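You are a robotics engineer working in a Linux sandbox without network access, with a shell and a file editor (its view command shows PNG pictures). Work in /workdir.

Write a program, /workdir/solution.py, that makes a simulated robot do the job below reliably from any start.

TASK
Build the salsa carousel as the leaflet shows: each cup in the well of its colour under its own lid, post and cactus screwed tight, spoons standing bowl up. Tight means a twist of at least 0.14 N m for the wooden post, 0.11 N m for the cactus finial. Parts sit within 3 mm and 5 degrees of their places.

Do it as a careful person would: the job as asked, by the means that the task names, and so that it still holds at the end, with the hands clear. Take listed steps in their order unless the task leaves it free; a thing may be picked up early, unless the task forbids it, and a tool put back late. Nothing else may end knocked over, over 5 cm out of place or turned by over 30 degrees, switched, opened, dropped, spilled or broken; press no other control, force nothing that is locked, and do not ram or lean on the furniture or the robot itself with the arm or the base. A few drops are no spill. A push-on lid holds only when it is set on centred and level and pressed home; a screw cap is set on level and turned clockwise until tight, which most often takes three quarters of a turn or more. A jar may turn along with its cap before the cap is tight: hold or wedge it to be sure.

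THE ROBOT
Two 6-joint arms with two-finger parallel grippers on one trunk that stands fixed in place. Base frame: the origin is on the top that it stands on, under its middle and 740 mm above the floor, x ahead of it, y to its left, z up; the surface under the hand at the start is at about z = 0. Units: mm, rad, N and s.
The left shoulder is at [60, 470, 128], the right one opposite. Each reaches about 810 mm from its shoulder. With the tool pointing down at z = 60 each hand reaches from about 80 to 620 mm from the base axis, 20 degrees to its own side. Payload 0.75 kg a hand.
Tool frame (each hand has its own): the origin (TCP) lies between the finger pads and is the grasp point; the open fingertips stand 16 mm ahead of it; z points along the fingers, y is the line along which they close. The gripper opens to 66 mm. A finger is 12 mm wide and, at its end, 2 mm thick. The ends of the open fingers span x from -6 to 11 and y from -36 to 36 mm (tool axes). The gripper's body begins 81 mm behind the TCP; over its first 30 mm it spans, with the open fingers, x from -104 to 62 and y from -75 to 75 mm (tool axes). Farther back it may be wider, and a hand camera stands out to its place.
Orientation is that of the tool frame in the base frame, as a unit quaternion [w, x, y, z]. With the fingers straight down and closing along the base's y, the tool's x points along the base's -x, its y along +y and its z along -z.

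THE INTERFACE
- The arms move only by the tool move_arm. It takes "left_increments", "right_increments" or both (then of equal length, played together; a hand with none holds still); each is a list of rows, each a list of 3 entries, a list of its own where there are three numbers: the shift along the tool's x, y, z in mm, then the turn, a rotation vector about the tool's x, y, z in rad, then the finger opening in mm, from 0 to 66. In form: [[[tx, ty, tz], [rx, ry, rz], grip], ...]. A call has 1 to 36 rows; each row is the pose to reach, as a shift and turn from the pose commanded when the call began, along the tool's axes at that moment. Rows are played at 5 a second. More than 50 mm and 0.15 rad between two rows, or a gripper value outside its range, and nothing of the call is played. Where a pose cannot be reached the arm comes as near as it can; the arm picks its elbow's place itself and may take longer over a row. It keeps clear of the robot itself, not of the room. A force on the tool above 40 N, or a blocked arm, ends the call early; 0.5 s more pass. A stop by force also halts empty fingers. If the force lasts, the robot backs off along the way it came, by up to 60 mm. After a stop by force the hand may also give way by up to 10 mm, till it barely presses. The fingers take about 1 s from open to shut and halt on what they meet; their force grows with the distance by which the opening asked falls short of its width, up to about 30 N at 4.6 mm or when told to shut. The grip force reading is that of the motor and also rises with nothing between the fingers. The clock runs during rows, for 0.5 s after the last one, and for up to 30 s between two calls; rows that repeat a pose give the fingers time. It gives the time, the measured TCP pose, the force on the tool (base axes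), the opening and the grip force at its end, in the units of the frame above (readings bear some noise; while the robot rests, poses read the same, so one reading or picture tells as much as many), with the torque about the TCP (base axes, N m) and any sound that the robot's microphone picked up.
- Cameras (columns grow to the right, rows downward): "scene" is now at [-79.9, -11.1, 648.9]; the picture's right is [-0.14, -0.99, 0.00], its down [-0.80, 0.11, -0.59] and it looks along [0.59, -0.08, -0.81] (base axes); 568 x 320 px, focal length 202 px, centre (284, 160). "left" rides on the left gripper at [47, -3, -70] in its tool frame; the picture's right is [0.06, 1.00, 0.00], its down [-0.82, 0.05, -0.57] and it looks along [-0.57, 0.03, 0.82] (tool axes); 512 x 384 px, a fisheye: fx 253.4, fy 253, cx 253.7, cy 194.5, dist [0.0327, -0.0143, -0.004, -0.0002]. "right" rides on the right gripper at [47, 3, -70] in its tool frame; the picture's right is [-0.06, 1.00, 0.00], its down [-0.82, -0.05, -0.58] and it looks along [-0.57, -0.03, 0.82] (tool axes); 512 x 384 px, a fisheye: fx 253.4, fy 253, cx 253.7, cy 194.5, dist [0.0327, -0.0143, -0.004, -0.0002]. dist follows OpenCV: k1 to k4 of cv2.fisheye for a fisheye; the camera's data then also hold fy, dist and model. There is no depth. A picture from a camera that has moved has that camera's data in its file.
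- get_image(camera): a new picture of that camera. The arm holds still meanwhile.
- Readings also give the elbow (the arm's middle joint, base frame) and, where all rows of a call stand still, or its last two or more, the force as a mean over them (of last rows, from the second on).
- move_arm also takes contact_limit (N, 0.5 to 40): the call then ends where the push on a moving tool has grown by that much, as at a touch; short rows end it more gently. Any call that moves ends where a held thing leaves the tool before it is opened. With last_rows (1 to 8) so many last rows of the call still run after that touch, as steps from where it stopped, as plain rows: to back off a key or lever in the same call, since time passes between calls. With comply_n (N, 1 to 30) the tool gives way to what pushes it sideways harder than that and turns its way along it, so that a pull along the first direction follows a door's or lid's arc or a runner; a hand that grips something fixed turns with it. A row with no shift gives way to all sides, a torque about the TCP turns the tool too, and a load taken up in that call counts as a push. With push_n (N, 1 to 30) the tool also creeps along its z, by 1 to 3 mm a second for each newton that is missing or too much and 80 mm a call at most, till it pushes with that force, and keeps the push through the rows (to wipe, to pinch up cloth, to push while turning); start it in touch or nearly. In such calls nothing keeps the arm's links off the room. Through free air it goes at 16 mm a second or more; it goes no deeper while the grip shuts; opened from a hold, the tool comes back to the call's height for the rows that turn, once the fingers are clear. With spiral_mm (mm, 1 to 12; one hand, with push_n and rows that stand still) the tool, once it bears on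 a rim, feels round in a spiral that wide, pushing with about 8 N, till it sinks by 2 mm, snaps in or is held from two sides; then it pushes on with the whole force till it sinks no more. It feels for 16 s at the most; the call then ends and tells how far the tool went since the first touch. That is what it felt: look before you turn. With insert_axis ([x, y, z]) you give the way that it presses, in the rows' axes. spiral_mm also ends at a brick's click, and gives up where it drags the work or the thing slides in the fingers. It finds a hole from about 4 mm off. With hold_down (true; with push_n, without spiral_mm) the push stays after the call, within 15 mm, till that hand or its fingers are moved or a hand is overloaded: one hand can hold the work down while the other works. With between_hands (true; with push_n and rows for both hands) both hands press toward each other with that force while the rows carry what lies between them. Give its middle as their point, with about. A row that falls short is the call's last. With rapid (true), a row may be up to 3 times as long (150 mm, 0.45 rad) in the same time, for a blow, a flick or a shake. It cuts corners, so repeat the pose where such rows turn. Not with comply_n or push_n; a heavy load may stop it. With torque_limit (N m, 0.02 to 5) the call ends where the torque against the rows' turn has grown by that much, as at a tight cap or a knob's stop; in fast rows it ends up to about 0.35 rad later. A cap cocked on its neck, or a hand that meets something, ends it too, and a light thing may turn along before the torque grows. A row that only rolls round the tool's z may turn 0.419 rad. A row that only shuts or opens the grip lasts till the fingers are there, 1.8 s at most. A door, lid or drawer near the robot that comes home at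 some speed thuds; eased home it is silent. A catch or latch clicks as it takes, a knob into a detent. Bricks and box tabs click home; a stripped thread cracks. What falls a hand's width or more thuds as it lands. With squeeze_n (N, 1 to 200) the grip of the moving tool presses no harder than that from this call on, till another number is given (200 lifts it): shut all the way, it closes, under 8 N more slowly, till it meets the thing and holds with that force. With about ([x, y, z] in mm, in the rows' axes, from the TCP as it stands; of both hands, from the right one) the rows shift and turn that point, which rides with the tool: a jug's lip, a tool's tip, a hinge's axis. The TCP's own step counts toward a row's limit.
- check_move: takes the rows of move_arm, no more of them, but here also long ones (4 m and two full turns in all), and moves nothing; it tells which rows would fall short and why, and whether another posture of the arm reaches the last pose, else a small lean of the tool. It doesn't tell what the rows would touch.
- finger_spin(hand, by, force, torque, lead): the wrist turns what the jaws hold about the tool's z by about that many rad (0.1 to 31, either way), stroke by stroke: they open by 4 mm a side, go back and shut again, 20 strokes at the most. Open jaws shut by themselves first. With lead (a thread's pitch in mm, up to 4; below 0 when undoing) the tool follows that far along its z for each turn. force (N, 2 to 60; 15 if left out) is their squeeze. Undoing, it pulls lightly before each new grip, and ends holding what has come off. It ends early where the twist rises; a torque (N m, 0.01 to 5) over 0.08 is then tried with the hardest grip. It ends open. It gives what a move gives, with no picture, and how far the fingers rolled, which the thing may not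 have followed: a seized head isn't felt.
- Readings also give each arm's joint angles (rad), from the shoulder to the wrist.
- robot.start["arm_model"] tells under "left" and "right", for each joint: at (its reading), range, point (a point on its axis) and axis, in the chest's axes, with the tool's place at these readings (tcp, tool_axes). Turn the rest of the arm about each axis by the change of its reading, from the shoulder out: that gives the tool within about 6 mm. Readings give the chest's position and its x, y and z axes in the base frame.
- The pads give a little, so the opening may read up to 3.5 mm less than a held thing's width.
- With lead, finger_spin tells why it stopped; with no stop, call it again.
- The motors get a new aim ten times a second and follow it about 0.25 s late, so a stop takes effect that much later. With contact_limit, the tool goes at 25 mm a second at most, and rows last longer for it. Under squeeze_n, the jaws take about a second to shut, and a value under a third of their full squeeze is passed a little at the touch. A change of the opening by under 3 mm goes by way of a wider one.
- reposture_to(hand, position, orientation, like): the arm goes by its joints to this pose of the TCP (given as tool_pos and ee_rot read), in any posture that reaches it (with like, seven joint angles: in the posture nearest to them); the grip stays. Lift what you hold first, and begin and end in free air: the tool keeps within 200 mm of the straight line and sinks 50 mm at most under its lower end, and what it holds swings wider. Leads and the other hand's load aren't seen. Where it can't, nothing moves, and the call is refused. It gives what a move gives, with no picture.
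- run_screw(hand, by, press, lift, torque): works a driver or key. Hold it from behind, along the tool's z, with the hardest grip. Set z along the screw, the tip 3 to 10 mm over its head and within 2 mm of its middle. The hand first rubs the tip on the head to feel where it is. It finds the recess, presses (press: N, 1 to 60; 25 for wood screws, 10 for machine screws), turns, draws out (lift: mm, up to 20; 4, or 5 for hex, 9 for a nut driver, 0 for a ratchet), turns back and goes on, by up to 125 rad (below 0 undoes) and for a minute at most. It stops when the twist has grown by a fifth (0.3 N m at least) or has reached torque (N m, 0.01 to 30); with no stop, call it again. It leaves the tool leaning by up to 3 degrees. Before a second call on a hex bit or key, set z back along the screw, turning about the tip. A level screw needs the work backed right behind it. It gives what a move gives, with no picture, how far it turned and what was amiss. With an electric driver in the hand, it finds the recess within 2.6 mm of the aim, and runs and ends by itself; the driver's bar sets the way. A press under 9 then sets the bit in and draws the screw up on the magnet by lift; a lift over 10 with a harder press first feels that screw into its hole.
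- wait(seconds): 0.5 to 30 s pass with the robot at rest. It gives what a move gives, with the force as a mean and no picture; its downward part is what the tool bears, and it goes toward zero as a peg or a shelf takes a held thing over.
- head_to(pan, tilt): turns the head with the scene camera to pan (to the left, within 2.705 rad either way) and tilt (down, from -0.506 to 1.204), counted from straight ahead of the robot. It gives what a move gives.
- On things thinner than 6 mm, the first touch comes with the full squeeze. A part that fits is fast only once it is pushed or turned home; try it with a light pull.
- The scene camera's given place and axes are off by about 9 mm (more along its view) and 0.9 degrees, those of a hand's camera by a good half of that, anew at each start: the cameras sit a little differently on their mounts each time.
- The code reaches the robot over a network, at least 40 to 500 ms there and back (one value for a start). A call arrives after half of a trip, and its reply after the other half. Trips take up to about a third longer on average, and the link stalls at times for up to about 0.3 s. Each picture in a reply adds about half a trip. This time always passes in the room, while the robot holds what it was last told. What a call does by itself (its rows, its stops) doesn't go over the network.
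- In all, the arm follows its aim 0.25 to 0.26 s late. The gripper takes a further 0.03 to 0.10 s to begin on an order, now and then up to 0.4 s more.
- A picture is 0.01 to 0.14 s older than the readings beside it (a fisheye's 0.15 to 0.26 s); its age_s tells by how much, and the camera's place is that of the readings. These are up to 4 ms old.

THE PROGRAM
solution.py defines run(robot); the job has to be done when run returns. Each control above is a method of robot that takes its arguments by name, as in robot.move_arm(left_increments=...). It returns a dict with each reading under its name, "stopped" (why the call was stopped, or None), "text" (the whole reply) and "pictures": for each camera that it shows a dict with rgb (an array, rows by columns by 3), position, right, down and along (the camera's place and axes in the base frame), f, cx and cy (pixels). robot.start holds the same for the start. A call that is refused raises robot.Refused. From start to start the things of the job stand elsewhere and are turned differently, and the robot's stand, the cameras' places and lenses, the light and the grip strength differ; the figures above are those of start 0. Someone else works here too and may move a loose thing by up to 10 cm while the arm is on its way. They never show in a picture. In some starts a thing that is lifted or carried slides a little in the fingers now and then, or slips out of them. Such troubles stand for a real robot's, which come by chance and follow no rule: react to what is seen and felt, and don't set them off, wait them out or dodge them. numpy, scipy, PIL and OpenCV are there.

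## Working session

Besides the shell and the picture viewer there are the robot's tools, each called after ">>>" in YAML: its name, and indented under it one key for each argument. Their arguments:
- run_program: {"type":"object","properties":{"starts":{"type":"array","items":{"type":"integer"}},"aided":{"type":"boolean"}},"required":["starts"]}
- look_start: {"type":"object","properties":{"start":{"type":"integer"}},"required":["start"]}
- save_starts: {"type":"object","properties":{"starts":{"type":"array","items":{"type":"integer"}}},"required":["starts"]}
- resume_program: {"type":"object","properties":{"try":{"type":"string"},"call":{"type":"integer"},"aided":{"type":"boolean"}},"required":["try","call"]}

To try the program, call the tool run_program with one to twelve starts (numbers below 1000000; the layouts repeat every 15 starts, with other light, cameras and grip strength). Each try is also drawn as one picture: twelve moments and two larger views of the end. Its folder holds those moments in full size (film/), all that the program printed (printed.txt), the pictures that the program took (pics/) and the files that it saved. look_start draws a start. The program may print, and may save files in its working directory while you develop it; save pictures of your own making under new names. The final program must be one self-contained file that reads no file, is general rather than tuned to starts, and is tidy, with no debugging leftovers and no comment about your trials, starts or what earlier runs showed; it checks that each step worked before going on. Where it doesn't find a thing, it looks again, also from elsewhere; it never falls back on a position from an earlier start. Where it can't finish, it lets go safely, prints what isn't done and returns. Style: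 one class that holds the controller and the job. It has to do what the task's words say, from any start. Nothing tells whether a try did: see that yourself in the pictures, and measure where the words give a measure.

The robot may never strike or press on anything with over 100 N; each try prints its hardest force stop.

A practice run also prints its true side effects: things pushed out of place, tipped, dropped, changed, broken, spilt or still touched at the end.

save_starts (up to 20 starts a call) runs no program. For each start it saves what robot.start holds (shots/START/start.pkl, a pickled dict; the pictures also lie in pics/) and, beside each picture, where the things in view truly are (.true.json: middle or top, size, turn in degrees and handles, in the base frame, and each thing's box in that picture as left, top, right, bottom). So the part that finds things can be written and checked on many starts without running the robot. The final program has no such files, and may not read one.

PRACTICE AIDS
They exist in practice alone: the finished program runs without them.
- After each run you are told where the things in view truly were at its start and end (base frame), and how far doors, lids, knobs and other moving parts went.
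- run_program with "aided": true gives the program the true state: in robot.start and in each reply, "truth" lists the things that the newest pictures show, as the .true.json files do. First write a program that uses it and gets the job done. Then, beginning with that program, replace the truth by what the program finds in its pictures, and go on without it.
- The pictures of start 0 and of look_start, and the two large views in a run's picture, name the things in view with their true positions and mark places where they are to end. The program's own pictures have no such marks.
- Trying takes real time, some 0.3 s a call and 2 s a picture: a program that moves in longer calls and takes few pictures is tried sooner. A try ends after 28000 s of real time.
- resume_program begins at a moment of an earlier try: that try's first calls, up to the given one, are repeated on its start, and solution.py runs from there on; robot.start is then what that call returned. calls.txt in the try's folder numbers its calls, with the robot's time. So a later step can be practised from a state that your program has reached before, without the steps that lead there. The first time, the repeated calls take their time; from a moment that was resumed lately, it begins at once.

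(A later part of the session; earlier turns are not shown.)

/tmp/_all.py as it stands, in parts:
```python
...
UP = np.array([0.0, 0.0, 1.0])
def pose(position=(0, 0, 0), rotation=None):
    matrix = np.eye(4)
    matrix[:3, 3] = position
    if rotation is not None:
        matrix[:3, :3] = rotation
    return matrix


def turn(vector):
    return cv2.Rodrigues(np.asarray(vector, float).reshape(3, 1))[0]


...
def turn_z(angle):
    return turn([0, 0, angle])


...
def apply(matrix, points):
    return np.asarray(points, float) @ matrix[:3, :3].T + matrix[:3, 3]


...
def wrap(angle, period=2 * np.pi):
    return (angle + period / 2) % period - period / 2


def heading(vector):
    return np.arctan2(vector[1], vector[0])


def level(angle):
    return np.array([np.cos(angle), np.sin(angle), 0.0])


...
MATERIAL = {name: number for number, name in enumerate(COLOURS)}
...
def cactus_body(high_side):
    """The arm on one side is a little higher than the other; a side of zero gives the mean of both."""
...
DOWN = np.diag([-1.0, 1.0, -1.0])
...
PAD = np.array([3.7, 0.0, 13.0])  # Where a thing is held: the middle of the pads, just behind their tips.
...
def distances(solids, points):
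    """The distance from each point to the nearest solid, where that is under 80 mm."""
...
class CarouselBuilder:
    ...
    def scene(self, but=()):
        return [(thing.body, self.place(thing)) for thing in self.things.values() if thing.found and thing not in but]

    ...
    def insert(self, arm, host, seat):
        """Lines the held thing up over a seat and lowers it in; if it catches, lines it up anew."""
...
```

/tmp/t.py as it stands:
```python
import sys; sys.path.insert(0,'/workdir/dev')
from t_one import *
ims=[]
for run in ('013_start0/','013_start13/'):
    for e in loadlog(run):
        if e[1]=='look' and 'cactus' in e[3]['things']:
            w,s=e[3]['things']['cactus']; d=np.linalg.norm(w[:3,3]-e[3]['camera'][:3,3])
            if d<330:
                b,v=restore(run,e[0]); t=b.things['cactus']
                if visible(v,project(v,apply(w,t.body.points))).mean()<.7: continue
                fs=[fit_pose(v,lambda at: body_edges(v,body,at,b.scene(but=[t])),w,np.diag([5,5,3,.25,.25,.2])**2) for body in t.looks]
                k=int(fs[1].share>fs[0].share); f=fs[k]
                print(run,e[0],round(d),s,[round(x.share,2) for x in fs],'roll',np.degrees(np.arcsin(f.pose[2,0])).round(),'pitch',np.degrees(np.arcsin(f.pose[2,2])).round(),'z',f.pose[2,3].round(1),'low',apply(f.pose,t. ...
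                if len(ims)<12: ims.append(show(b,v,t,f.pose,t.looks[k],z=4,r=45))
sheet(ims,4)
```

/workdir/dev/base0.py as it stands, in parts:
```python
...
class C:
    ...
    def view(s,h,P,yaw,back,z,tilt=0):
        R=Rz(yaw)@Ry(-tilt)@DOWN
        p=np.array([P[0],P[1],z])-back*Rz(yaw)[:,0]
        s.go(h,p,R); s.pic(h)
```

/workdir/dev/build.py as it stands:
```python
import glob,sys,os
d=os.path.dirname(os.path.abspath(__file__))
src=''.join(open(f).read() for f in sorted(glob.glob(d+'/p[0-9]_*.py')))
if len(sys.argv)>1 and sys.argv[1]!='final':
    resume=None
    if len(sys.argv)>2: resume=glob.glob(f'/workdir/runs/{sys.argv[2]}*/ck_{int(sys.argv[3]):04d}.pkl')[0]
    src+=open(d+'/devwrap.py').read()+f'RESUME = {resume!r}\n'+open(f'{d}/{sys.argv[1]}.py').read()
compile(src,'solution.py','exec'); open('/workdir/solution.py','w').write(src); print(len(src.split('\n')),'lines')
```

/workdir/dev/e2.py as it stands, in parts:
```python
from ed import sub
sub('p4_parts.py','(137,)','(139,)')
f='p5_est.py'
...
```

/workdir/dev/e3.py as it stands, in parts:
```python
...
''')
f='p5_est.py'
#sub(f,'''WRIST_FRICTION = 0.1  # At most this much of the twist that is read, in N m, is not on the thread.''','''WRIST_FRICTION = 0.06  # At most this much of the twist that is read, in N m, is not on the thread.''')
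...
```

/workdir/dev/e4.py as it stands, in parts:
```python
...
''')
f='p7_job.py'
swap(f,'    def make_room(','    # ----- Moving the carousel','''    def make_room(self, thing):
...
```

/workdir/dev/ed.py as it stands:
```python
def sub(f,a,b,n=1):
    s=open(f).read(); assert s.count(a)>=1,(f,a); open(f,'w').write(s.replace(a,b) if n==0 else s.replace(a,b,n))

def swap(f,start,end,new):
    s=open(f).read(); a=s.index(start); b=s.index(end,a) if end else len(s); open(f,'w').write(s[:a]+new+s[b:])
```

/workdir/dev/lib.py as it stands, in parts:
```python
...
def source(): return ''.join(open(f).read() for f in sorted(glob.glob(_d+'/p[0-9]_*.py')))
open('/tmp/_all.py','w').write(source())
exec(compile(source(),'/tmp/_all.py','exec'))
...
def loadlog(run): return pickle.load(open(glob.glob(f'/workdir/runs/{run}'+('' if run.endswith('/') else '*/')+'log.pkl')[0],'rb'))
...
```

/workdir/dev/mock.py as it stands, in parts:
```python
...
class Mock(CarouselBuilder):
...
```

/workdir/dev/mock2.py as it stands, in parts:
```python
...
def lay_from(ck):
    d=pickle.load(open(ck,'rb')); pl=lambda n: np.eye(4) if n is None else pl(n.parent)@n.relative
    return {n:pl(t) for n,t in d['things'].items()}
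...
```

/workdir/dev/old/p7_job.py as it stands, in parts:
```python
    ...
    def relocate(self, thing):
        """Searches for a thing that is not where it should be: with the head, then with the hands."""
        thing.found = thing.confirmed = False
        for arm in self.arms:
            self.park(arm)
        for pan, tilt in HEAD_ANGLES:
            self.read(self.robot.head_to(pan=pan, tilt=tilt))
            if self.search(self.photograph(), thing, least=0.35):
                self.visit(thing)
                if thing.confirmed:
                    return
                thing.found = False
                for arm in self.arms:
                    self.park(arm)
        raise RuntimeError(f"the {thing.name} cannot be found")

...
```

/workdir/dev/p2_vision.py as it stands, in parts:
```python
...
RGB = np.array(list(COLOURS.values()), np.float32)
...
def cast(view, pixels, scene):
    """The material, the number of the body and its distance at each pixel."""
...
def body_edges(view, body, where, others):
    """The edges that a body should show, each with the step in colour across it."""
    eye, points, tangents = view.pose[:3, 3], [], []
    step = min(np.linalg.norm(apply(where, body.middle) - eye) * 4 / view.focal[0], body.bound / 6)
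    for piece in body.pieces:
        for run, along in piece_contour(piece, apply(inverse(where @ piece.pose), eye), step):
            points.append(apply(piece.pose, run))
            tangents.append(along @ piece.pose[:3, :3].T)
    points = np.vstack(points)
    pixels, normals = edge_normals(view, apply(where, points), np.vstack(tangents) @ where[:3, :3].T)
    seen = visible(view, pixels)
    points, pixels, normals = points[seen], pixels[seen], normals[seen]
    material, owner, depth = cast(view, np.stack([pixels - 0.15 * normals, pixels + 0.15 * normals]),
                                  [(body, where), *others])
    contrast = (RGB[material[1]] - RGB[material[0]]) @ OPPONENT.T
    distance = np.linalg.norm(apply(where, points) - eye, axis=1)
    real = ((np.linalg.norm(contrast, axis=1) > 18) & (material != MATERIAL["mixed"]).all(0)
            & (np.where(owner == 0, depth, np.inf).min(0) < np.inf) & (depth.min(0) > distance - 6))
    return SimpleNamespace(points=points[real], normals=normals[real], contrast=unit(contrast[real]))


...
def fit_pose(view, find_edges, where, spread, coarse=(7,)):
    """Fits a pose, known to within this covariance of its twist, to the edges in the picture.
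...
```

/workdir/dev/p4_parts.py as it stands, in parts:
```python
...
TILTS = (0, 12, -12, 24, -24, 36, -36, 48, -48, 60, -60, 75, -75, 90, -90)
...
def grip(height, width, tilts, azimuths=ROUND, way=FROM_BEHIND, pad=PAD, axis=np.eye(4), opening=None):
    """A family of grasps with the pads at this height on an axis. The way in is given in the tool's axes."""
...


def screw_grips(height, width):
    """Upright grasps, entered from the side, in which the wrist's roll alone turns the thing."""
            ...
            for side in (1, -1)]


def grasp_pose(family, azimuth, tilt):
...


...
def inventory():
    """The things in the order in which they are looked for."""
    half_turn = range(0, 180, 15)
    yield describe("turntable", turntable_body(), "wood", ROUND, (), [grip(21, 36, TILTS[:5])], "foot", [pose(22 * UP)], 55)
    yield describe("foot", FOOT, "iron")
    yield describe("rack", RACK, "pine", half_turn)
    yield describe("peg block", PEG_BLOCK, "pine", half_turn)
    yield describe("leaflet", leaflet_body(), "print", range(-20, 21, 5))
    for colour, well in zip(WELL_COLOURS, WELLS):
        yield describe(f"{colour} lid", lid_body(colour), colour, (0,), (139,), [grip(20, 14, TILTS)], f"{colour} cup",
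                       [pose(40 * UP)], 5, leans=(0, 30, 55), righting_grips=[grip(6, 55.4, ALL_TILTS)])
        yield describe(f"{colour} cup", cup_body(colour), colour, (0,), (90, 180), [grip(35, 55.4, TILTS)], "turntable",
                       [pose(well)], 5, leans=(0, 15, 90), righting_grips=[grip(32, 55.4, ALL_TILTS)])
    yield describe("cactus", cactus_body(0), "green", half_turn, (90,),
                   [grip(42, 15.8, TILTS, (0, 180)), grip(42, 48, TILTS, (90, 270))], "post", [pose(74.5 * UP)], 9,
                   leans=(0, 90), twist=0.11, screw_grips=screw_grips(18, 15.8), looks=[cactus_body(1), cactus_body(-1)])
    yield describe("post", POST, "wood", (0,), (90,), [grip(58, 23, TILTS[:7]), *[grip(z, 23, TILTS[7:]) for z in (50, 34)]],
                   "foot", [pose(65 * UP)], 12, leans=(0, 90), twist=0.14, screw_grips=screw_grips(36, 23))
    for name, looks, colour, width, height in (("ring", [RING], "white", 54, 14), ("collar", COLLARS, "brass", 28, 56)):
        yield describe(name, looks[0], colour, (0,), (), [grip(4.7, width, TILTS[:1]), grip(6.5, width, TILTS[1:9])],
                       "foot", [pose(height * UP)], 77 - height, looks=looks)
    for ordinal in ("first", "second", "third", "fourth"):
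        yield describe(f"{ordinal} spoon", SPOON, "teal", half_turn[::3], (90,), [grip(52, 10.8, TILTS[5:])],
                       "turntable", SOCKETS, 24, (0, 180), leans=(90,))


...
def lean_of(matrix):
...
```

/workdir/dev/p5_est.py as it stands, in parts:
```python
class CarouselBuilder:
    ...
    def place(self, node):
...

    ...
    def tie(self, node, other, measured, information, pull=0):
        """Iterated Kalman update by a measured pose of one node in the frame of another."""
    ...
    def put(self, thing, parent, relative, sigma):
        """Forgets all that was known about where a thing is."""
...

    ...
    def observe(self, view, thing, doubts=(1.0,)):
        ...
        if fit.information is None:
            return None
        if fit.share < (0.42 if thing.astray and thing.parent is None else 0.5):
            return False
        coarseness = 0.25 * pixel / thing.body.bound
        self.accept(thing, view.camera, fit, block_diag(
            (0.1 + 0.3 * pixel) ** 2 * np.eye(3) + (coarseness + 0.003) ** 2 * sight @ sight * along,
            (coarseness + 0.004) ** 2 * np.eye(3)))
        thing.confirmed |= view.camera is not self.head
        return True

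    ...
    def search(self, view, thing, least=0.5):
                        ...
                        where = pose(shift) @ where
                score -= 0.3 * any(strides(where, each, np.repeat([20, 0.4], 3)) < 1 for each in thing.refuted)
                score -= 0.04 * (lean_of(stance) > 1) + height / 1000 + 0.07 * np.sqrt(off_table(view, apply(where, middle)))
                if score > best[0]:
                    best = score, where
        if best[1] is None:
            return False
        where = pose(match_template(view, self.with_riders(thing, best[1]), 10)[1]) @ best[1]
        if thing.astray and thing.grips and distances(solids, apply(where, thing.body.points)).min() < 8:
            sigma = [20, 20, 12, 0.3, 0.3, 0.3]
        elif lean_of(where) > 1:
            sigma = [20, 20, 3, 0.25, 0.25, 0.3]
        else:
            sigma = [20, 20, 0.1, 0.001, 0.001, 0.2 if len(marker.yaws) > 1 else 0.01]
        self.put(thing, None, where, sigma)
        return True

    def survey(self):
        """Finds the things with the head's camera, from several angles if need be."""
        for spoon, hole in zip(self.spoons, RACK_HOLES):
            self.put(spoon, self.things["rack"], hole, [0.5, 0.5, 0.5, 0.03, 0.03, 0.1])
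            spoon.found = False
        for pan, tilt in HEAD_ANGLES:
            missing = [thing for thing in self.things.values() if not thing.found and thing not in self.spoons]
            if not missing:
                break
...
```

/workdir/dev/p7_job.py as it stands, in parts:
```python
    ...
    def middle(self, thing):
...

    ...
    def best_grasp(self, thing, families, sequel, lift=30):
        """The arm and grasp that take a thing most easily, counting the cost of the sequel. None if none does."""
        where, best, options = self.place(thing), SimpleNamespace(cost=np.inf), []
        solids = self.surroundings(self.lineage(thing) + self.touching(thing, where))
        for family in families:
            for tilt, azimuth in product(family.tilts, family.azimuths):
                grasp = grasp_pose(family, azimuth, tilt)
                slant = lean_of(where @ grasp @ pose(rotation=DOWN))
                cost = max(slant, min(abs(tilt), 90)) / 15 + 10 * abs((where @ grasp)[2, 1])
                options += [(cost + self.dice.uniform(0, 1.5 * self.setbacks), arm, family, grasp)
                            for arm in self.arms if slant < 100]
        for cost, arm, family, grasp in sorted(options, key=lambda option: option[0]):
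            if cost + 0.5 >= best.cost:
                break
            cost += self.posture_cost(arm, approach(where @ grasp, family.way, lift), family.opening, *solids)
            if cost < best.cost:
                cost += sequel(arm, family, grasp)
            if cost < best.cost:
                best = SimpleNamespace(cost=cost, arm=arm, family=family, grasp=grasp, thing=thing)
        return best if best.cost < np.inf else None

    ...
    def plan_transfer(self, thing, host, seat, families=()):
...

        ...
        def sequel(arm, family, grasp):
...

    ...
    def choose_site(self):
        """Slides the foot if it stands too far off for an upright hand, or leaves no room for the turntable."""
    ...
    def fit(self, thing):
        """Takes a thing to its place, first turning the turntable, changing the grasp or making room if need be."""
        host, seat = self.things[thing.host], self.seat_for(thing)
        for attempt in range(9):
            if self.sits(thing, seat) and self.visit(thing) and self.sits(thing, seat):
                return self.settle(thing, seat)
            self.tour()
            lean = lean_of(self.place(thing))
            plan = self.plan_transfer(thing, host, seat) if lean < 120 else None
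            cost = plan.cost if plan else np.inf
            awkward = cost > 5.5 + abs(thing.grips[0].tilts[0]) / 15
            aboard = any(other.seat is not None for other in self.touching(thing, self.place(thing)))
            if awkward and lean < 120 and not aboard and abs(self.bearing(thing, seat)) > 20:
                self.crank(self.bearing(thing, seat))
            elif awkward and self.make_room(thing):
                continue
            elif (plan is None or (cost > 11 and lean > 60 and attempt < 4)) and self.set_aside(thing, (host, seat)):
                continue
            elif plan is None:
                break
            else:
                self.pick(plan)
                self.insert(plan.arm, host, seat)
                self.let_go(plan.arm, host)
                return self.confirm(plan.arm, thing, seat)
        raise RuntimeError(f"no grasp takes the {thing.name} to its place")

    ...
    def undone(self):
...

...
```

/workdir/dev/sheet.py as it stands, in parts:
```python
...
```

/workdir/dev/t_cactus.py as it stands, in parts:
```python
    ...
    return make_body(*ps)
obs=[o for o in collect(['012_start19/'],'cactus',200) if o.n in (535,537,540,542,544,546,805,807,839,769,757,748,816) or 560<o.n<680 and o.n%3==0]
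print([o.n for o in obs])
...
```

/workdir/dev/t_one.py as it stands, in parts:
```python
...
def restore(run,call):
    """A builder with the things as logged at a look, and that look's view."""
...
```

View /tmp/a.png

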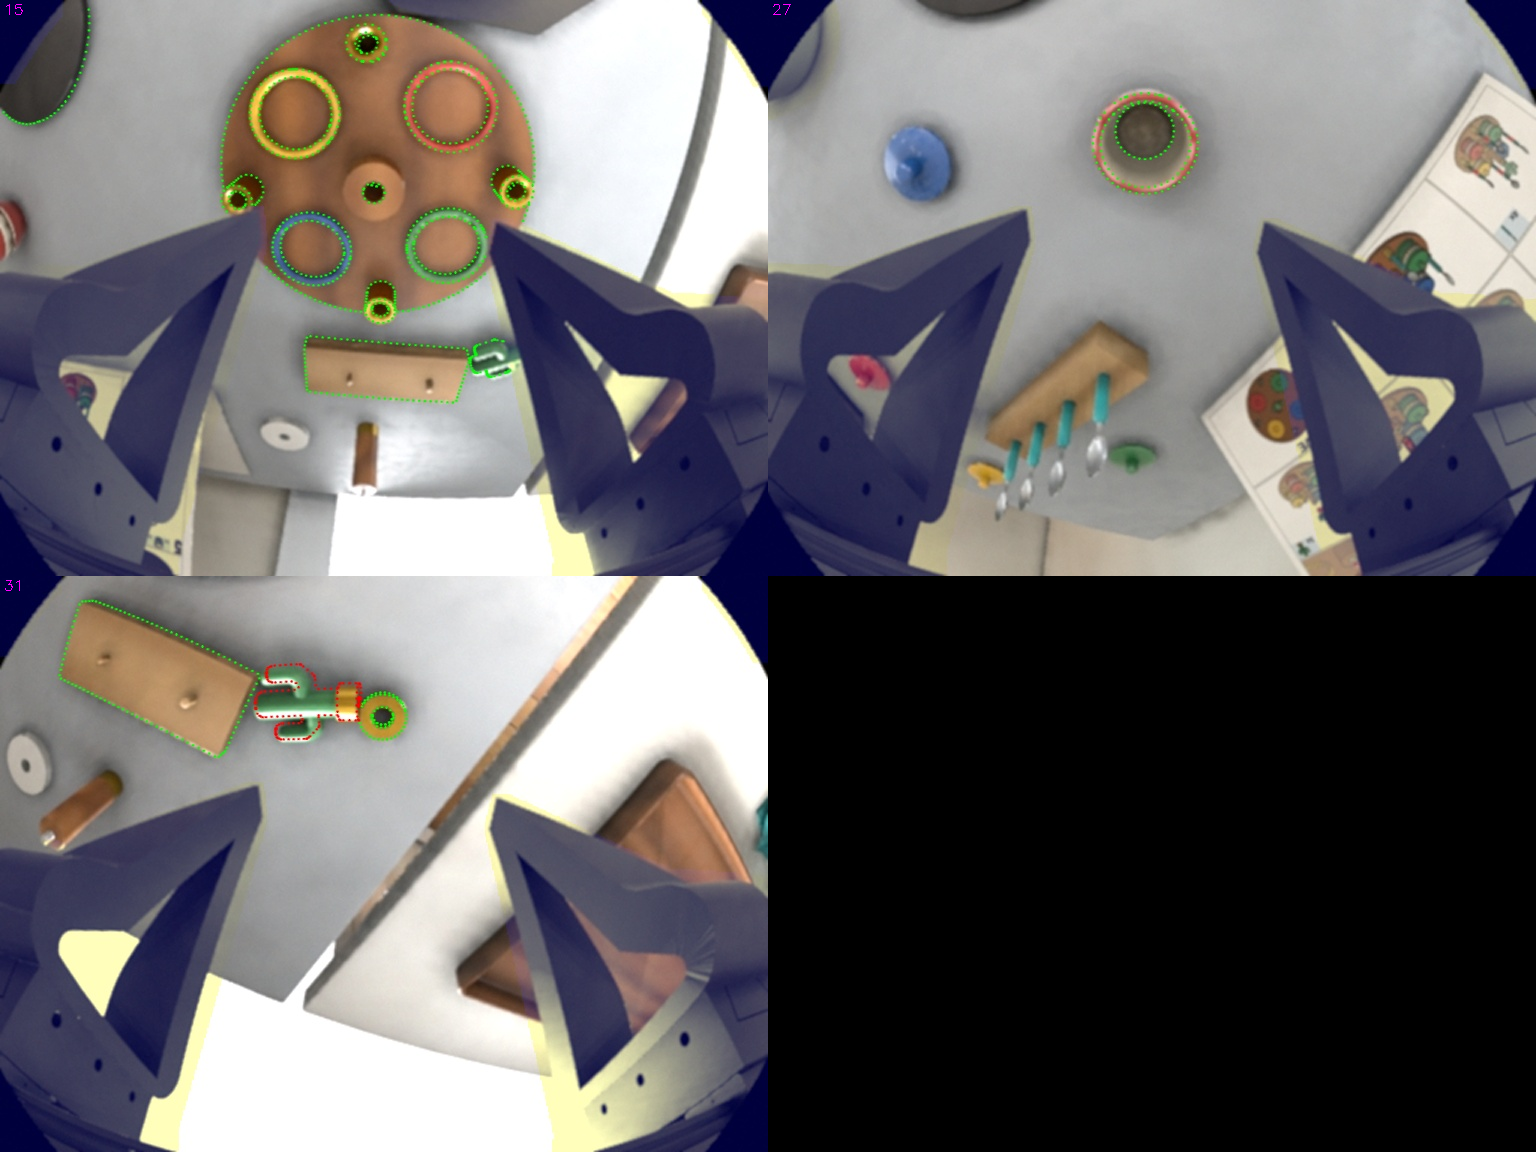

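```bash
cd /workdir/dev; python3 - <<'EOF'
from ed import *
sub('p2_vision.py','''    material, owner, depth = cast(view, np.stack([pixels - 0.15 * normals, pixels + 0.15 * normals]),
                                  [(body, where), *others])
''','''    sides = np.stack([-normals, normals])
    material, owner, depth = cast(view, pixels + 0.15 * sides, [(body, where), *others])
    x, y = (pixels + 1.5 * sides).round().astype(int).T
    glare = (view.rgb[y, x].min(2).T > 210) & (owner == 0) & (RGB[material].sum(2) < 600)
''')
sub('p2_vision.py','''(material != MATERIAL["mixed"]).all(0)
''','''(material != MATERIAL["mixed"]).all(0) & ~glare.any(0)
''')
EOF
python3 /tmp/t.py | head; cat > /tmp/t2.py <<'EOF'
import sys; sys.path.insert(0,'/workdir/dev')
from t_one import *
import collections
src=source(); G={}; exec(src.replace('.T > 210','.T > 2100'),G)
R=collections.defaultdict(list)
for run,step in (('013_start0/',4),('013_start13/',1),('013_start4/',4),('013_start5/',4),('012_start19/',12),('010_start20/',12)):
    for e in [e for e in loadlog(run) if e[1]=='look'][::step]:
        try: b,v=restore(run,e[0])
        except Exception as x: continue
        for n,(w,s) in e[3]['things'].items():
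            if s is None: continue
            t=b.things[n]; o=b.scene(but=[t]); sp=np.diag([1,1,1,.02,.02,.02])**2
            a=[max((fit_pose(v,lambda at: be(v,body,at,o),w,sp) for body in t.looks),key=lambda f:f.share) for be in (G['body_edges'],body_edges)]
            R[n.split()[-1]].append((a[0].share,a[1].share,np.linalg.norm((a[0].pose-a[1].pose)[:3,3]),len(body_edges(v,t.body,w,o).points)/max(1,len(G['body_edges'](v,t.body,w,o).points))))
for n,r in R.items(): r=np.array(r); print(n,len(r),r.mean(0),'min',r.min(0),'maxshift',r[:,2].max().round(1))
EOF
python3 /tmp/t2.py
```

```text
013_start0/ 21 321 None [np.float64(0.77), np.float64(0.96)] roll -10.0 pitch -5.0 z 10.8 low -1.9
013_start13/ 31 229 False [np.float64(0.4), np.float64(0.67)] roll -15.0 pitch -5.0 z 8.6 low -5.3
turntable 16 [0.85 0.85 0.   1.  ] min [0.61 0.61 0.   1.  ] maxshift 0.0
foot 7 [0.83 0.83 0.   0.99] min [0.28 0.28 0.   0.96] maxshift 0.0
cactus 9 [0.78 0.8  0.1  0.93] min [0.24 0.48 0.   0.59] maxshift 0.6
collar 15 [0.76 0.76 0.   1.  ] min [0.38 0.38 0.   0.96] maxshift 0.0
lid 28 [0.88 0.87 0.06 0.93] min [0.   0.   0.   0.36] maxshift 1.0
cup 36 [0.8  0.8  0.02 0.98] min [0.17 0.18 0.   0.88] maxshift 0.1
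spoon 22 [0.8 0.8 0.  1. ] min [0. 0. 0. 1.] maxshift 0.0
rack 6 [0.97 0.97 0.   1.  ] min [0.89 0.89 0.   1.  ] maxshift 0.0
block 8 [0.98 0.98 0.   1.  ] min [0.87 0.87 0.   1.  ] maxshift 0.0
post 10 [0.8  0.8  0.02 0.94] min [0.55 0.55 0.   0.61] maxshift 0.1
ring 10 [0.59 0.63 0.02 0.9 ] min [0.   0.   0.   0.66] maxshift 0.1
```

```bash
cd /workdir/dev; python3 - <<'EOF'
from ed import *
sub('p5_est.py','''        if thing.astray and thing.grips and distances(solids, apply(where, thing.body.points)).min() < 8:
            sigma = [20, 20, 12, 0.3, 0.3, 0.3]
        elif lean_of(where) > 1:
            sigma = [20, 20, 3, 0.25, 0.25, 0.3]
        else:
            sigma = [20, 20, 0.1, 0.001, 0.001, 0.2 if len(marker.yaws) > 1 else 0.01]
        self.put(thing, None, where, sigma)
        return True
''','''        if thing.astray and thing.grips and distances(solids, apply(where, thing.body.points)).min() < 8:
            self.put(thing, None, where, [20, 20, 12, 0.3, 0.3, 0.3])
        elif lean_of(where) > 1:
            self.put(thing, None, where, [20, 20, 3, 0.25, 0.25, 0.3])
            self.bed_down(thing)
        else:
            self.put(thing, None, where, [20, 20, 0.1, 0.001, 0.001, 0.2 if len(marker.yaws) > 1 else 0.01])
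        return True

    def bed_down(self, thing):
        """Takes into the estimate that both ends of a thing on its side touch the table."""
        where, upper = self.place(thing), thing.body.points[:, 2] > thing.body.middle[2]
        if abs(lean_of(where) - 90) < 10:
            ends = np.array([min(apply(where, thing.body.points[half]), key=UP.dot) for half in (upper, ~upper)])
            rise = np.hstack([[UP, UP], np.cross(ends - where[:3, 3], UP)])
            self.tie(thing, None, where, 2 * rise.T @ rise, -2 * rise.T @ ends[:, 2])
''')
sub('p5_est.py','thing.confirmed |= view.camera is not self.head','thing.confirmed |= view.camera is not self.head and (lean_of(where) < 30 or pixel < 1.1)')
sub('p4_parts.py','''                   [grip(42, 15.8, TILTS, (0, 180)), grip(42, 48, TILTS, (90, 270))], "post", [pose(74.5 * UP)], 9,
                   leans=(0, 90), twist=0.11, screw_grips=screw_grips(18, 15.8), looks=[cactus_body(1), cactus_body(-1)])''','''                   [grip(42, 15.8, TILTS, (0, 180)), grip(42, 48, TILTS[:7], (90, 270)),
                    grip(42, 47, TILTS[5:], (*range(72, 109, 9), *range(252, 289, 9)), pad=PAD - 2.5 * UP)],
                   "post", [pose(74.5 * UP)], 9, leans=(0, 90), twist=0.11, screw_grips=screw_grips(18, 15.8),
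                   looks=[cactus_body(1), cactus_body(-1)])''')
sub('p7_job.py','''        raise RuntimeError(f"no grasp takes the {thing.name} to its place")''','''        thing.confirmed = False
        raise RuntimeError(f"no grasp takes the {thing.name} to its place")''')
EOF
cat > /tmp/t3.py <<'EOF'
import sys; sys.path.insert(0,'/workdir/dev')
from mock2 import *
for k,lay in ((13,lay_from('/workdir/runs/013_start13/ck_0031.pkl')),(0,lay_from('/workdir/runs/013_start0/ck_0013.pkl'))):
  for roll in (-18,-12,0,12):
    for dz in (-1,0,1):
        b=Mock(lay); t=b.things['cactus']; w=b.place(t); yaw=heading(w[:3,2])
        R=turn_z(yaw+np.pi/2)@turn([np.radians(93.4),0,0])@turn_z(np.radians(roll)); w2=pose((*w[:2,3],11+dz),R); assert w2[:3,2]@w[:3,2]>.9
        order=b.undone(); b.choose_site()
        for o in order[:order.index(t)]:
            seat=[s for s in o.seats if not any(s is x.seat for x in order)][0]; b.put(o,b.things[o.host],seat,np.zeros(6)); o.seat=seat; o.tight=True; o.confirmed=True
        b.put(t,None,w2,np.zeros(6)); t0=time.time()
        p=b.plan_transfer(t,b.things['post'],t.seats[0]); q=b.best_grasp(t,t.grips,lambda *_:0)
        f=lambda p: p and (p.arm.name,round(float(p.cost),1),p.family.width,round(lean_of(w2@p.grasp@pose(rotation=DOWN))),round(lean_of(p.grasp@pose(rotation=DOWN))))
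        print(k,roll,dz,f(p),f(q),round(time.time()-t0,1))
EOF
python3 /tmp/t3.py
```

```text
13 -18 -1 ('left', 7.8, 47, 18, 75) ('left', 6.2, 47, 18, 75) 1.0
13 -18 0 ('left', 7.0, 47, 33, 60) ('left', 5.8, 47, 33, 60) 1.1
13 -18 1 ('left', 6.9, 47, 33, 60) ('left', 5.8, 47, 33, 60) 1.3
13 -12 -1 None None 0.1
13 -12 0 ('left', 9.4, 47, 5, 90) ('left', 7.6, 47, 5, 90) 0.4
13 -12 1 ('left', 7.4, 47, 34, 60) ('left', 6.3, 47, 34, 60) 1.2
13 0 -1 ('left', 7.8, 47, 18, 75) ('left', 6.2, 47, 18, 75) 1.0
13 0 0 ('left', 6.9, 47, 33, 60) ('left', 5.8, 47, 33, 60) 1.2
13 0 1 ('left', 6.9, 47, 33, 60) ('left', 5.8, 47, 33, 60) 1.2
13 12 -1 None None 0.1
13 12 0 ('left', 9.3, 47, 5, 90) ('left', 7.6, 47, 5, 90) 0.6
13 12 1 ('left', 7.5, 47, 34, 60) ('left', 6.4, 47, 34, 60) 0.9
0 -18 -1 ('left', 10.8, 47, 3, 90) ('left', 7.9, 47, 3, 90) 0.3
0 -18 0 ('left', 10.7, 47, 3, 90) ('left', 7.8, 47, 3, 90) 0.3
0 -18 1 ('left', 10.6, 47, 3, 90) ('left', 7.7, 47, 3, 90) 0.4
0 -12 -1 None None 0.1
0 -12 0 ('left', 11.4, 47, 5, 90) ('left', 8.1, 47, 5, 90) 0.3
0 -12 1 ('left', 11.4, 47, 5, 90) ('left', 8.1, 47, 5, 90) 0.4
0 0 -1 ('left', 10.4, 47, 3, 90) ('left', 7.9, 47, 3, 90) 0.4
0 0 0 ('left', 10.3, 47, 3, 90) ('left', 7.8, 47, 3, 90) 0.4
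0 0 1 ('left', 10.2, 47, 3, 90) ('left', 7.7, 47, 3, 90) 0.4
0 12 -1 None None 0.1
0 12 0 ('left', 12.2, 47, 5, 90) ('left', 8.7, 47, 5, 90) 0.4
0 12 1 ('left', 12.1, 47, 5, 90) ('left', 8.5, 47, 5, 90) 0.5
```

```bash
cd /workdir/dev; python3 - <<'EOF'
from ed import *
sub('p4_parts.py','(*range(72, 109, 9), *range(252, 289, 9))','(75, 90, 105, 255, 270, 285)')
sub('p7_job.py','''        for family in families:
            for tilt, azimuth in product(family.tilts, family.azimuths):
                grasp = grasp_pose(family, azimuth, tilt)
''','''        plumb, play = np.degrees(heading(where[2])), 8 * (np.hypot(*where[2, :2]) > 0.2)
        for family in families:
            for tilt, azimuth in product(family.tilts, family.azimuths):
                grasp = grasp_pose(family, azimuth + np.clip(wrap(plumb - azimuth, 180), -play, play), tilt)
''')
sub('p7_job.py','''counting the cost of the sequel. None if none does."""''','''counting the cost of the sequel. None if none does.

        Round a thing that leans, grasps are turned a little toward the plumb one, in which the pads close level.
        """''')
EOF
python3 /tmp/t3.py
```

```text
13 -18 -1 ('left', 7.8, 47, 18, 75) ('left', 6.2, 47, 18, 75) 1.1
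13 -18 0 ('left', 7.0, 47, 33, 60) ('left', 5.8, 47, 33, 60) 1.1
13 -18 1 ('left', 6.9, 47, 33, 60) ('left', 5.8, 47, 33, 60) 1.1
13 -12 -1 ('left', 7.8, 47, 18, 75) ('left', 6.2, 47, 18, 75) 1.0
13 -12 0 ('left', 7.0, 47, 33, 60) ('left', 5.8, 47, 33, 60) 1.3
13 -12 1 ('left', 7.0, 47, 33, 60) ('left', 5.8, 47, 33, 60) 1.6
13 0 -1 ('left', 7.8, 47, 18, 75) ('left', 6.2, 47, 18, 75) 0.9
13 0 0 ('left', 6.9, 47, 33, 60) ('left', 5.8, 47, 33, 60) 1.0
13 0 1 ('left', 6.9, 47, 33, 60) ('left', 5.8, 47, 33, 60) 1.2
13 12 -1 ('left', 7.8, 47, 18, 75) ('left', 6.2, 47, 18, 75) 0.9
13 12 0 ('left', 7.0, 47, 33, 60) ('left', 5.8, 47, 33, 60) 1.6
13 12 1 ('left', 6.9, 47, 33, 60) ('left', 5.8, 47, 33, 60) 1.6
0 -18 -1 ('left', 10.8, 47, 3, 90) ('left', 7.9, 47, 3, 90) 0.3
0 -18 0 ('left', 10.7, 47, 3, 90) ('left', 7.8, 47, 3, 90) 0.4
0 -18 1 ('left', 10.6, 47, 3, 90) ('left', 7.7, 47, 3, 90) 0.3
0 -12 -1 ('left', 10.7, 47, 3, 90) ('left', 7.9, 47, 3, 90) 0.4
0 -12 0 ('left', 10.6, 47, 3, 90) ('left', 7.8, 47, 3, 90) 0.7
0 -12 1 ('left', 10.6, 47, 3, 90) ('left', 7.7, 47, 3, 90) 0.7
0 0 -1 ('left', 10.4, 47, 3, 90) ('left', 7.9, 47, 3, 90) 0.4
0 0 0 ('left', 10.3, 47, 3, 90) ('left', 7.8, 47, 3, 90) 0.5
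0 0 1 ('left', 10.2, 47, 3, 90) ('left', 7.7, 47, 3, 90) 0.4
0 12 -1 ('left', 10.8, 47, 3, 90) ('left', 7.9, 47, 3, 90) 0.4
0 12 0 ('left', 10.7, 47, 3, 90) ('left', 7.8, 47, 3, 90) 0.7
0 12 1 ('left', 10.6, 47, 3, 90) ('left', 7.7, 47, 3, 90) 0.6
```

```bash
cd /workdir/dev; cat s2.py; python3 build.py s2; mkdir -p /tmp/m; cp p*.py lib.py mock.py mock2.py sheet.py /tmp/m/; cd /tmp/m; sed -i 's#/tmp/_all.py#/tmp/_all2.py#g' lib.py; (nohup nice python3 mock.py 5 6 7 11 12 14 0 13 > /tmp/mock1.txt 2>&1; nice python3 mock2.py 0 42 > /tmp/mock2.txt 2>&1) > /dev/null 2>&1 &
```

```text
1988 lines
```

>>> run_program:
  starts: [30,43,35,34]
  aided: true

```text
start 30: the program ran to its end; ended at 1251 s after 461 calls; force stops 0; side effects: none; picture: runs/014_start30/film.png
truly, at the start (base frame, mm): carousel foot middle [268.0, 40.0, 39.0], turned 97.0 degrees; glide ring middle [393.0, 264.0, 4.0], turned -158.0 degrees; brass collar middle [331.0, 478.0, 4.0], turned -169.0 degrees; wooden turntable middle [172.0, 283.0, 17.0], turned 99.0 degrees; red salsa cup middle [95.0, -81.0, 23.0], turned 25.0 degrees; red cup lid middle [517.0, -318.0, 14.0], turned -129.0 degrees; yellow salsa cup middle [422.0, 46.0, 23.0], turned 105.0 degrees; yellow cup lid middle [131.0, -278.0, 14.0], turned -2.0 degrees; blue salsa cup middle [39.0, -251.0, 23.0], turned 28.0 degrees; blue cup lid middle [202.0, -159.0, 14.0], turned 60.0 degrees; green salsa cup middle [308.0, -225.0, 23.0], turned -127.0 degrees; green cup lid middle [246.0, -326.0, 14.0], turned -134.0 degrees; salsa spoon middle [441.0, -53.0, 66.0], turned -104.0 degrees; salsa spoon middle [429.0, -101.0, 66.0], turned -104.0 degrees; salsa spoon middle [416.0, -150.0, 66.0],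 turned -104.0 degrees; salsa spoon middle [404.0, -198.0, 66.0], turned -104.0 degrees
truly, at the end (base frame, mm): brass collar middle [268.0, 40.0, 60.0], turned 130.0 degrees; wooden turntable middle [268.0, 41.0, 39.0], turned 89.0 degrees; red salsa cup middle [316.0, 87.0, 55.0], turned 40.0 degrees; red cup lid middle [317.0, 88.0, 86.0], turned -71.0 degrees; yellow salsa cup middle [223.0, 89.0, 55.0], turned 28.0 degrees; yellow cup lid middle [223.0, 89.0, 86.0], turned -139.0 degrees; blue salsa cup middle [220.0, -6.0, 55.0], turned -4.0 degrees; blue cup lid middle [222.0, -6.0, 86.0], turned 74.0 degrees; green salsa cup middle [315.0, -9.0, 55.0], turned -157.0 degrees; green cup lid middle [316.0, -10.0, 86.0], turned -106.0 degrees; salsa spoon middle [441.0, -53.0, 66.0], turned -104.0 degrees; salsa spoon middle [429.0, -101.0, 66.0], turned -104.0 degrees; salsa spoon middle [416.0, -150.0, 66.0], turned -104.0 degrees; salsa spoon middle [404.0, -198.0, 66.0], turned -104.0 degrees; wooden post middle [268.0, 40.0, 107.0], turned 50.0 degrees; cactus finial middle [275.0, 74.0, 54.0], turned -67.0 degrees
Setback: the post is not where it was.
Setback: the fingers did not close on the cactus.
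Setback: the cactus is not where it was.
Setback: no grasp takes the cactus to its place.
Setback: no grasp takes the cactus to its place.
Setback: no grasp takes the cactus to its place.
File "solution.py", line 1949, in logged
    if s.setbacks >= 5: raise KeyError('dev: enough setbacks')
                        ^^^^^^^^^^^^^^^^^^^^^^^^^^^^^^^^^^^^^^
KeyError: 'dev: enough setbacks'

start 43: the program ran to its end; ended at 1173 s after 416 calls; force stops 0; side effects: none; picture: runs/014_start43/film.png
truly, at the start (base frame, mm): carousel foot middle [147.0, 132.0, 39.0], turned 118.0 degrees; glide ring middle [560.0, 341.0, 4.0], turned -49.0 degrees; brass collar middle [397.0, 590.0, 4.0], turned 17.0 degrees; wooden turntable middle [270.0, 422.0, 17.0], turned -173.0 degrees; red salsa cup middle [310.0, 55.0, 23.0], turned -92.0 degrees; red cup lid middle [171.0, -309.0, 14.0], turned -88.0 degrees; yellow salsa cup middle [60.0, -318.0, 23.0], turned -146.0 degrees; yellow cup lid middle [355.0, -430.0, 14.0], turned 59.0 degrees; blue salsa cup middle [205.0, -467.0, 23.0], turned 169.0 degrees; blue cup lid middle [180.0, -42.0, 14.0], turned 60.0 degrees; green salsa cup middle [271.0, -292.0, 23.0], turned -83.0 degrees; green cup lid middle [493.0, -260.0, 14.0], turned 106.0 degrees; salsa spoon middle [384.0, -125.0, 66.0], turned -101.0 degrees; salsa spoon middle [375.0, -174.0, 66.0], turned -101.0 degrees; salsa spoon middle [365.0, -223.0, 66.0], turned -101.0 degrees; salsa spoon middle [356.0, -272.0, 66.0], turned -101.0 degrees
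truly, at the end (base frame, mm): brass collar middle [147.0, 131.0, 60.0], turned -99.0 degrees; wooden turntable middle [147.0, 132.0, 39.0], turned 117.0 degrees; red salsa cup middle [167.0, 194.0, 55.0], turned -107.0 degrees; red cup lid middle [168.0, 194.0, 86.0], turned 166.0 degrees; yellow salsa cup middle [82.0, 152.0, 55.0], turned 63.0 degrees; yellow cup lid middle [82.0, 152.0, 86.0], turned 31.0 degrees; blue salsa cup middle [128.0, 68.0, 55.0], turned 106.0 degrees; blue cup lid middle [128.0, 68.0, 86.0], turned 57.0 degrees; green salsa cup middle [212.0, 112.0, 55.0], turned 4.0 degrees; green cup lid middle [211.0, 111.0, 86.0], turned 178.0 degrees; salsa spoon middle [384.0, -125.0, 66.0], turned -101.0 degrees; salsa spoon middle [375.0, -174.0, 66.0], turned -101.0 degrees; salsa spoon middle [365.0, -223.0, 66.0], turned -101.0 degrees; salsa spoon middle [356.0, -272.0, 66.0], turned -101.0 degrees; wooden post middle [147.0, 132.0, 112.0], turned -82.0 degrees; cactus finial middle [414.0, 546.0, 10.0], turned -146.0 degrees
Setback: the right arm was stopped: stopped in row 9 (right hand): the held thing left the tool; the commanded pose is now the measured one.
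Setback: the red lid does not sit in its place.
Setback: the post is not where it was.
Setback: no grasp takes the post to its place.
Setback: the post is not where it was.
Setback: the post is not where it was.
Setback: no grasp takes the post to its place.
File "solution.py", line 1949, in logged
    if s.setbacks >= 5: raise KeyError('dev: enough setbacks')
                        ^^^^^^^^^^^^^^^^^^^^^^^^^^^^^^^^^^^^^^
KeyError: 'dev: enough setbacks'

start 35: the program ran to its end; ended at 2230 s after 841 calls; force stops 0; side effects: none; picture: runs/014_start35/film.png
truly, at the start (base frame, mm): carousel foot middle [310.0, 28.0, 39.0], turned -89.0 degrees; glide ring middle [399.0, 318.0, 4.0], turned -144.0 degrees; brass collar middle [254.0, 422.0, 4.0], turned -113.0 degrees; wooden turntable middle [126.0, 255.0, 17.0], turned 162.0 degrees; red salsa cup middle [235.0, -340.0, 23.0], turned 157.0 degrees; red cup lid middle [506.0, -357.0, 14.0], turned 151.0 degrees; yellow salsa cup middle [139.0, 36.0, 23.0], turned -120.0 degrees; yellow cup lid middle [23.0, -260.0, 14.0], turned 168.0 degrees; blue salsa cup middle [399.0, -438.0, 23.0], turned -165.0 degrees; blue cup lid middle [446.0, 56.0, 14.0], turned 81.0 degrees; green salsa cup middle [158.0, -114.0, 23.0], turned 77.0 degrees; green cup lid middle [200.0, -254.0, 14.0], turned -165.0 degrees; salsa spoon middle [344.0, -163.0, 66.0], turned -75.0 degrees; salsa spoon middle [357.0, -212.0, 66.0], turned -75.0 degrees; salsa spoon middle [370.0, -260.0, 66.0], turned -75.0 degrees; salsa spoon middle [382.0, -308.0, 66.0], turned -75.0 degrees
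truly, at the end (base frame, mm): brass collar middle [307.0, 29.0, 60.0], turned 21.0 degrees; wooden turntable middle [307.0, 29.0, 39.0], turned 58.0 degrees; red salsa cup middle [373.0, 45.0, 55.0], turned 127.0 degrees; red cup lid middle [374.0, 45.0, 86.0], turned 92.0 degrees; yellow salsa cup middle [291.0, 94.0, 55.0], turned 74.0 degrees; yellow cup lid middle [291.0, 93.0, 86.0], turned 33.0 degrees; blue salsa cup middle [242.0, 13.0, 55.0], turned 120.0 degrees; blue cup lid middle [242.0, 12.0, 86.0], turned -52.0 degrees; green salsa cup middle [324.0, -36.0, 55.0], turned -42.0 degrees; green cup lid middle [324.0, -36.0, 86.0], turned 164.0 degrees; salsa spoon middle [380.0, -17.0, 90.0], turned -125.0 degrees; salsa spoon middle [262.0, -44.0, 90.0], turned 148.0 degrees; salsa spoon middle [352.0, 102.0, 90.0], turned 148.0 degrees; salsa spoon middle [234.0, 74.0, 90.0], turned 59.0 degrees; wooden post middle [307.0, 29.0, 107.0], turned -103.0 degrees; cactus finial middle [307.0, 29.0, 171.0], turned -179.0 degrees
Setback: the ring is not in the hand as it should be.
Setback: the ring is not in the hand as it should be.
Setback: the blue lid is not where it was.
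Setback: the blue lid is not where it was.
Setback: the second spoon is not where it was.
Setback: the second spoon is not where it was.
Setback: the third spoon is not where it was.
Setback: the third spoon is not where it was.
Setback: the third spoon is not where it was.
Setback: the fourth spoon is not where it was.
Setback: the fourth spoon is not where it was.
The carousel is built.

start 34: the program ran to its end; ended at 1906 s after 735 calls; force stops 0; side effects: none; picture: runs/014_start34/film.png
truly, at the start (base frame, mm): carousel foot middle [409.0, 6.0, 39.0], turned -170.0 degrees; glide ring middle [267.0, 403.0, 4.0], turned -63.0 degrees; brass collar middle [312.0, 262.0, 4.0], turned -152.0 degrees; wooden turntable middle [124.0, 206.0, 17.0], turned -108.0 degrees; red salsa cup middle [204.0, -430.0, 23.0], turned 175.0 degrees; red cup lid middle [247.0, -106.0, 14.0], turned 117.0 degrees; yellow salsa cup middle [228.0, 6.0, 23.0], turned -141.0 degrees; yellow cup lid middle [322.0, -495.0, 14.0], turned -77.0 degrees; blue salsa cup middle [480.0, -382.0, 23.0], turned 23.0 degrees; blue cup lid middle [290.0, -254.0, 14.0], turned -171.0 degrees; green salsa cup middle [187.0, -214.0, 23.0], turned -169.0 degrees; green cup lid middle [119.0, -80.0, 14.0], turned 79.0 degrees; salsa spoon middle [375.0, -179.0, 66.0], turned -82.0 degrees; salsa spoon middle [382.0, -229.0, 66.0], turned -82.0 degrees; salsa spoon middle [389.0, -278.0, 66.0], turned -82.0 degrees; salsa spoon middle [396.0, -328.0, 66.0], turned -82.0 degrees
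truly, at the end (base frame, mm): brass collar middle [395.0, 100.0, 60.0], turned -37.0 degrees; wooden turntable middle [395.0, 100.0, 39.0], turned 45.0 degrees; red salsa cup middle [462.0, 102.0, 55.0], turned 119.0 degrees; red cup lid middle [462.0, 103.0, 86.0], turned 12.0 degrees; yellow salsa cup middle [394.0, 167.0, 55.0], turned 80.0 degrees; yellow cup lid middle [394.0, 168.0, 86.0], turned 60.0 degrees; blue salsa cup middle [328.0, 99.0, 55.0], turned 141.0 degrees; blue cup lid middle [328.0, 98.0, 86.0], turned 130.0 degrees; green salsa cup middle [396.0, 34.0, 55.0], turned 1.0 degrees; green cup lid middle [397.0, 35.0, 86.0], turned -8.0 degrees; salsa spoon middle [456.0, 40.0, 90.0], turned 49.0 degrees; salsa spoon middle [334.0, 39.0, 90.0], turned 135.0 degrees; salsa spoon middle [455.0, 162.0, 90.0], turned 139.0 degrees; salsa spoon middle [333.0, 161.0, 90.0], turned 45.0 degrees; wooden post middle [395.0, 100.0, 107.0], turned -174.0 degrees; cactus finial middle [395.0, 100.0, 171.0], turned -180.0 degrees
Setback: the foot is not where it was.
The carousel is built.
```

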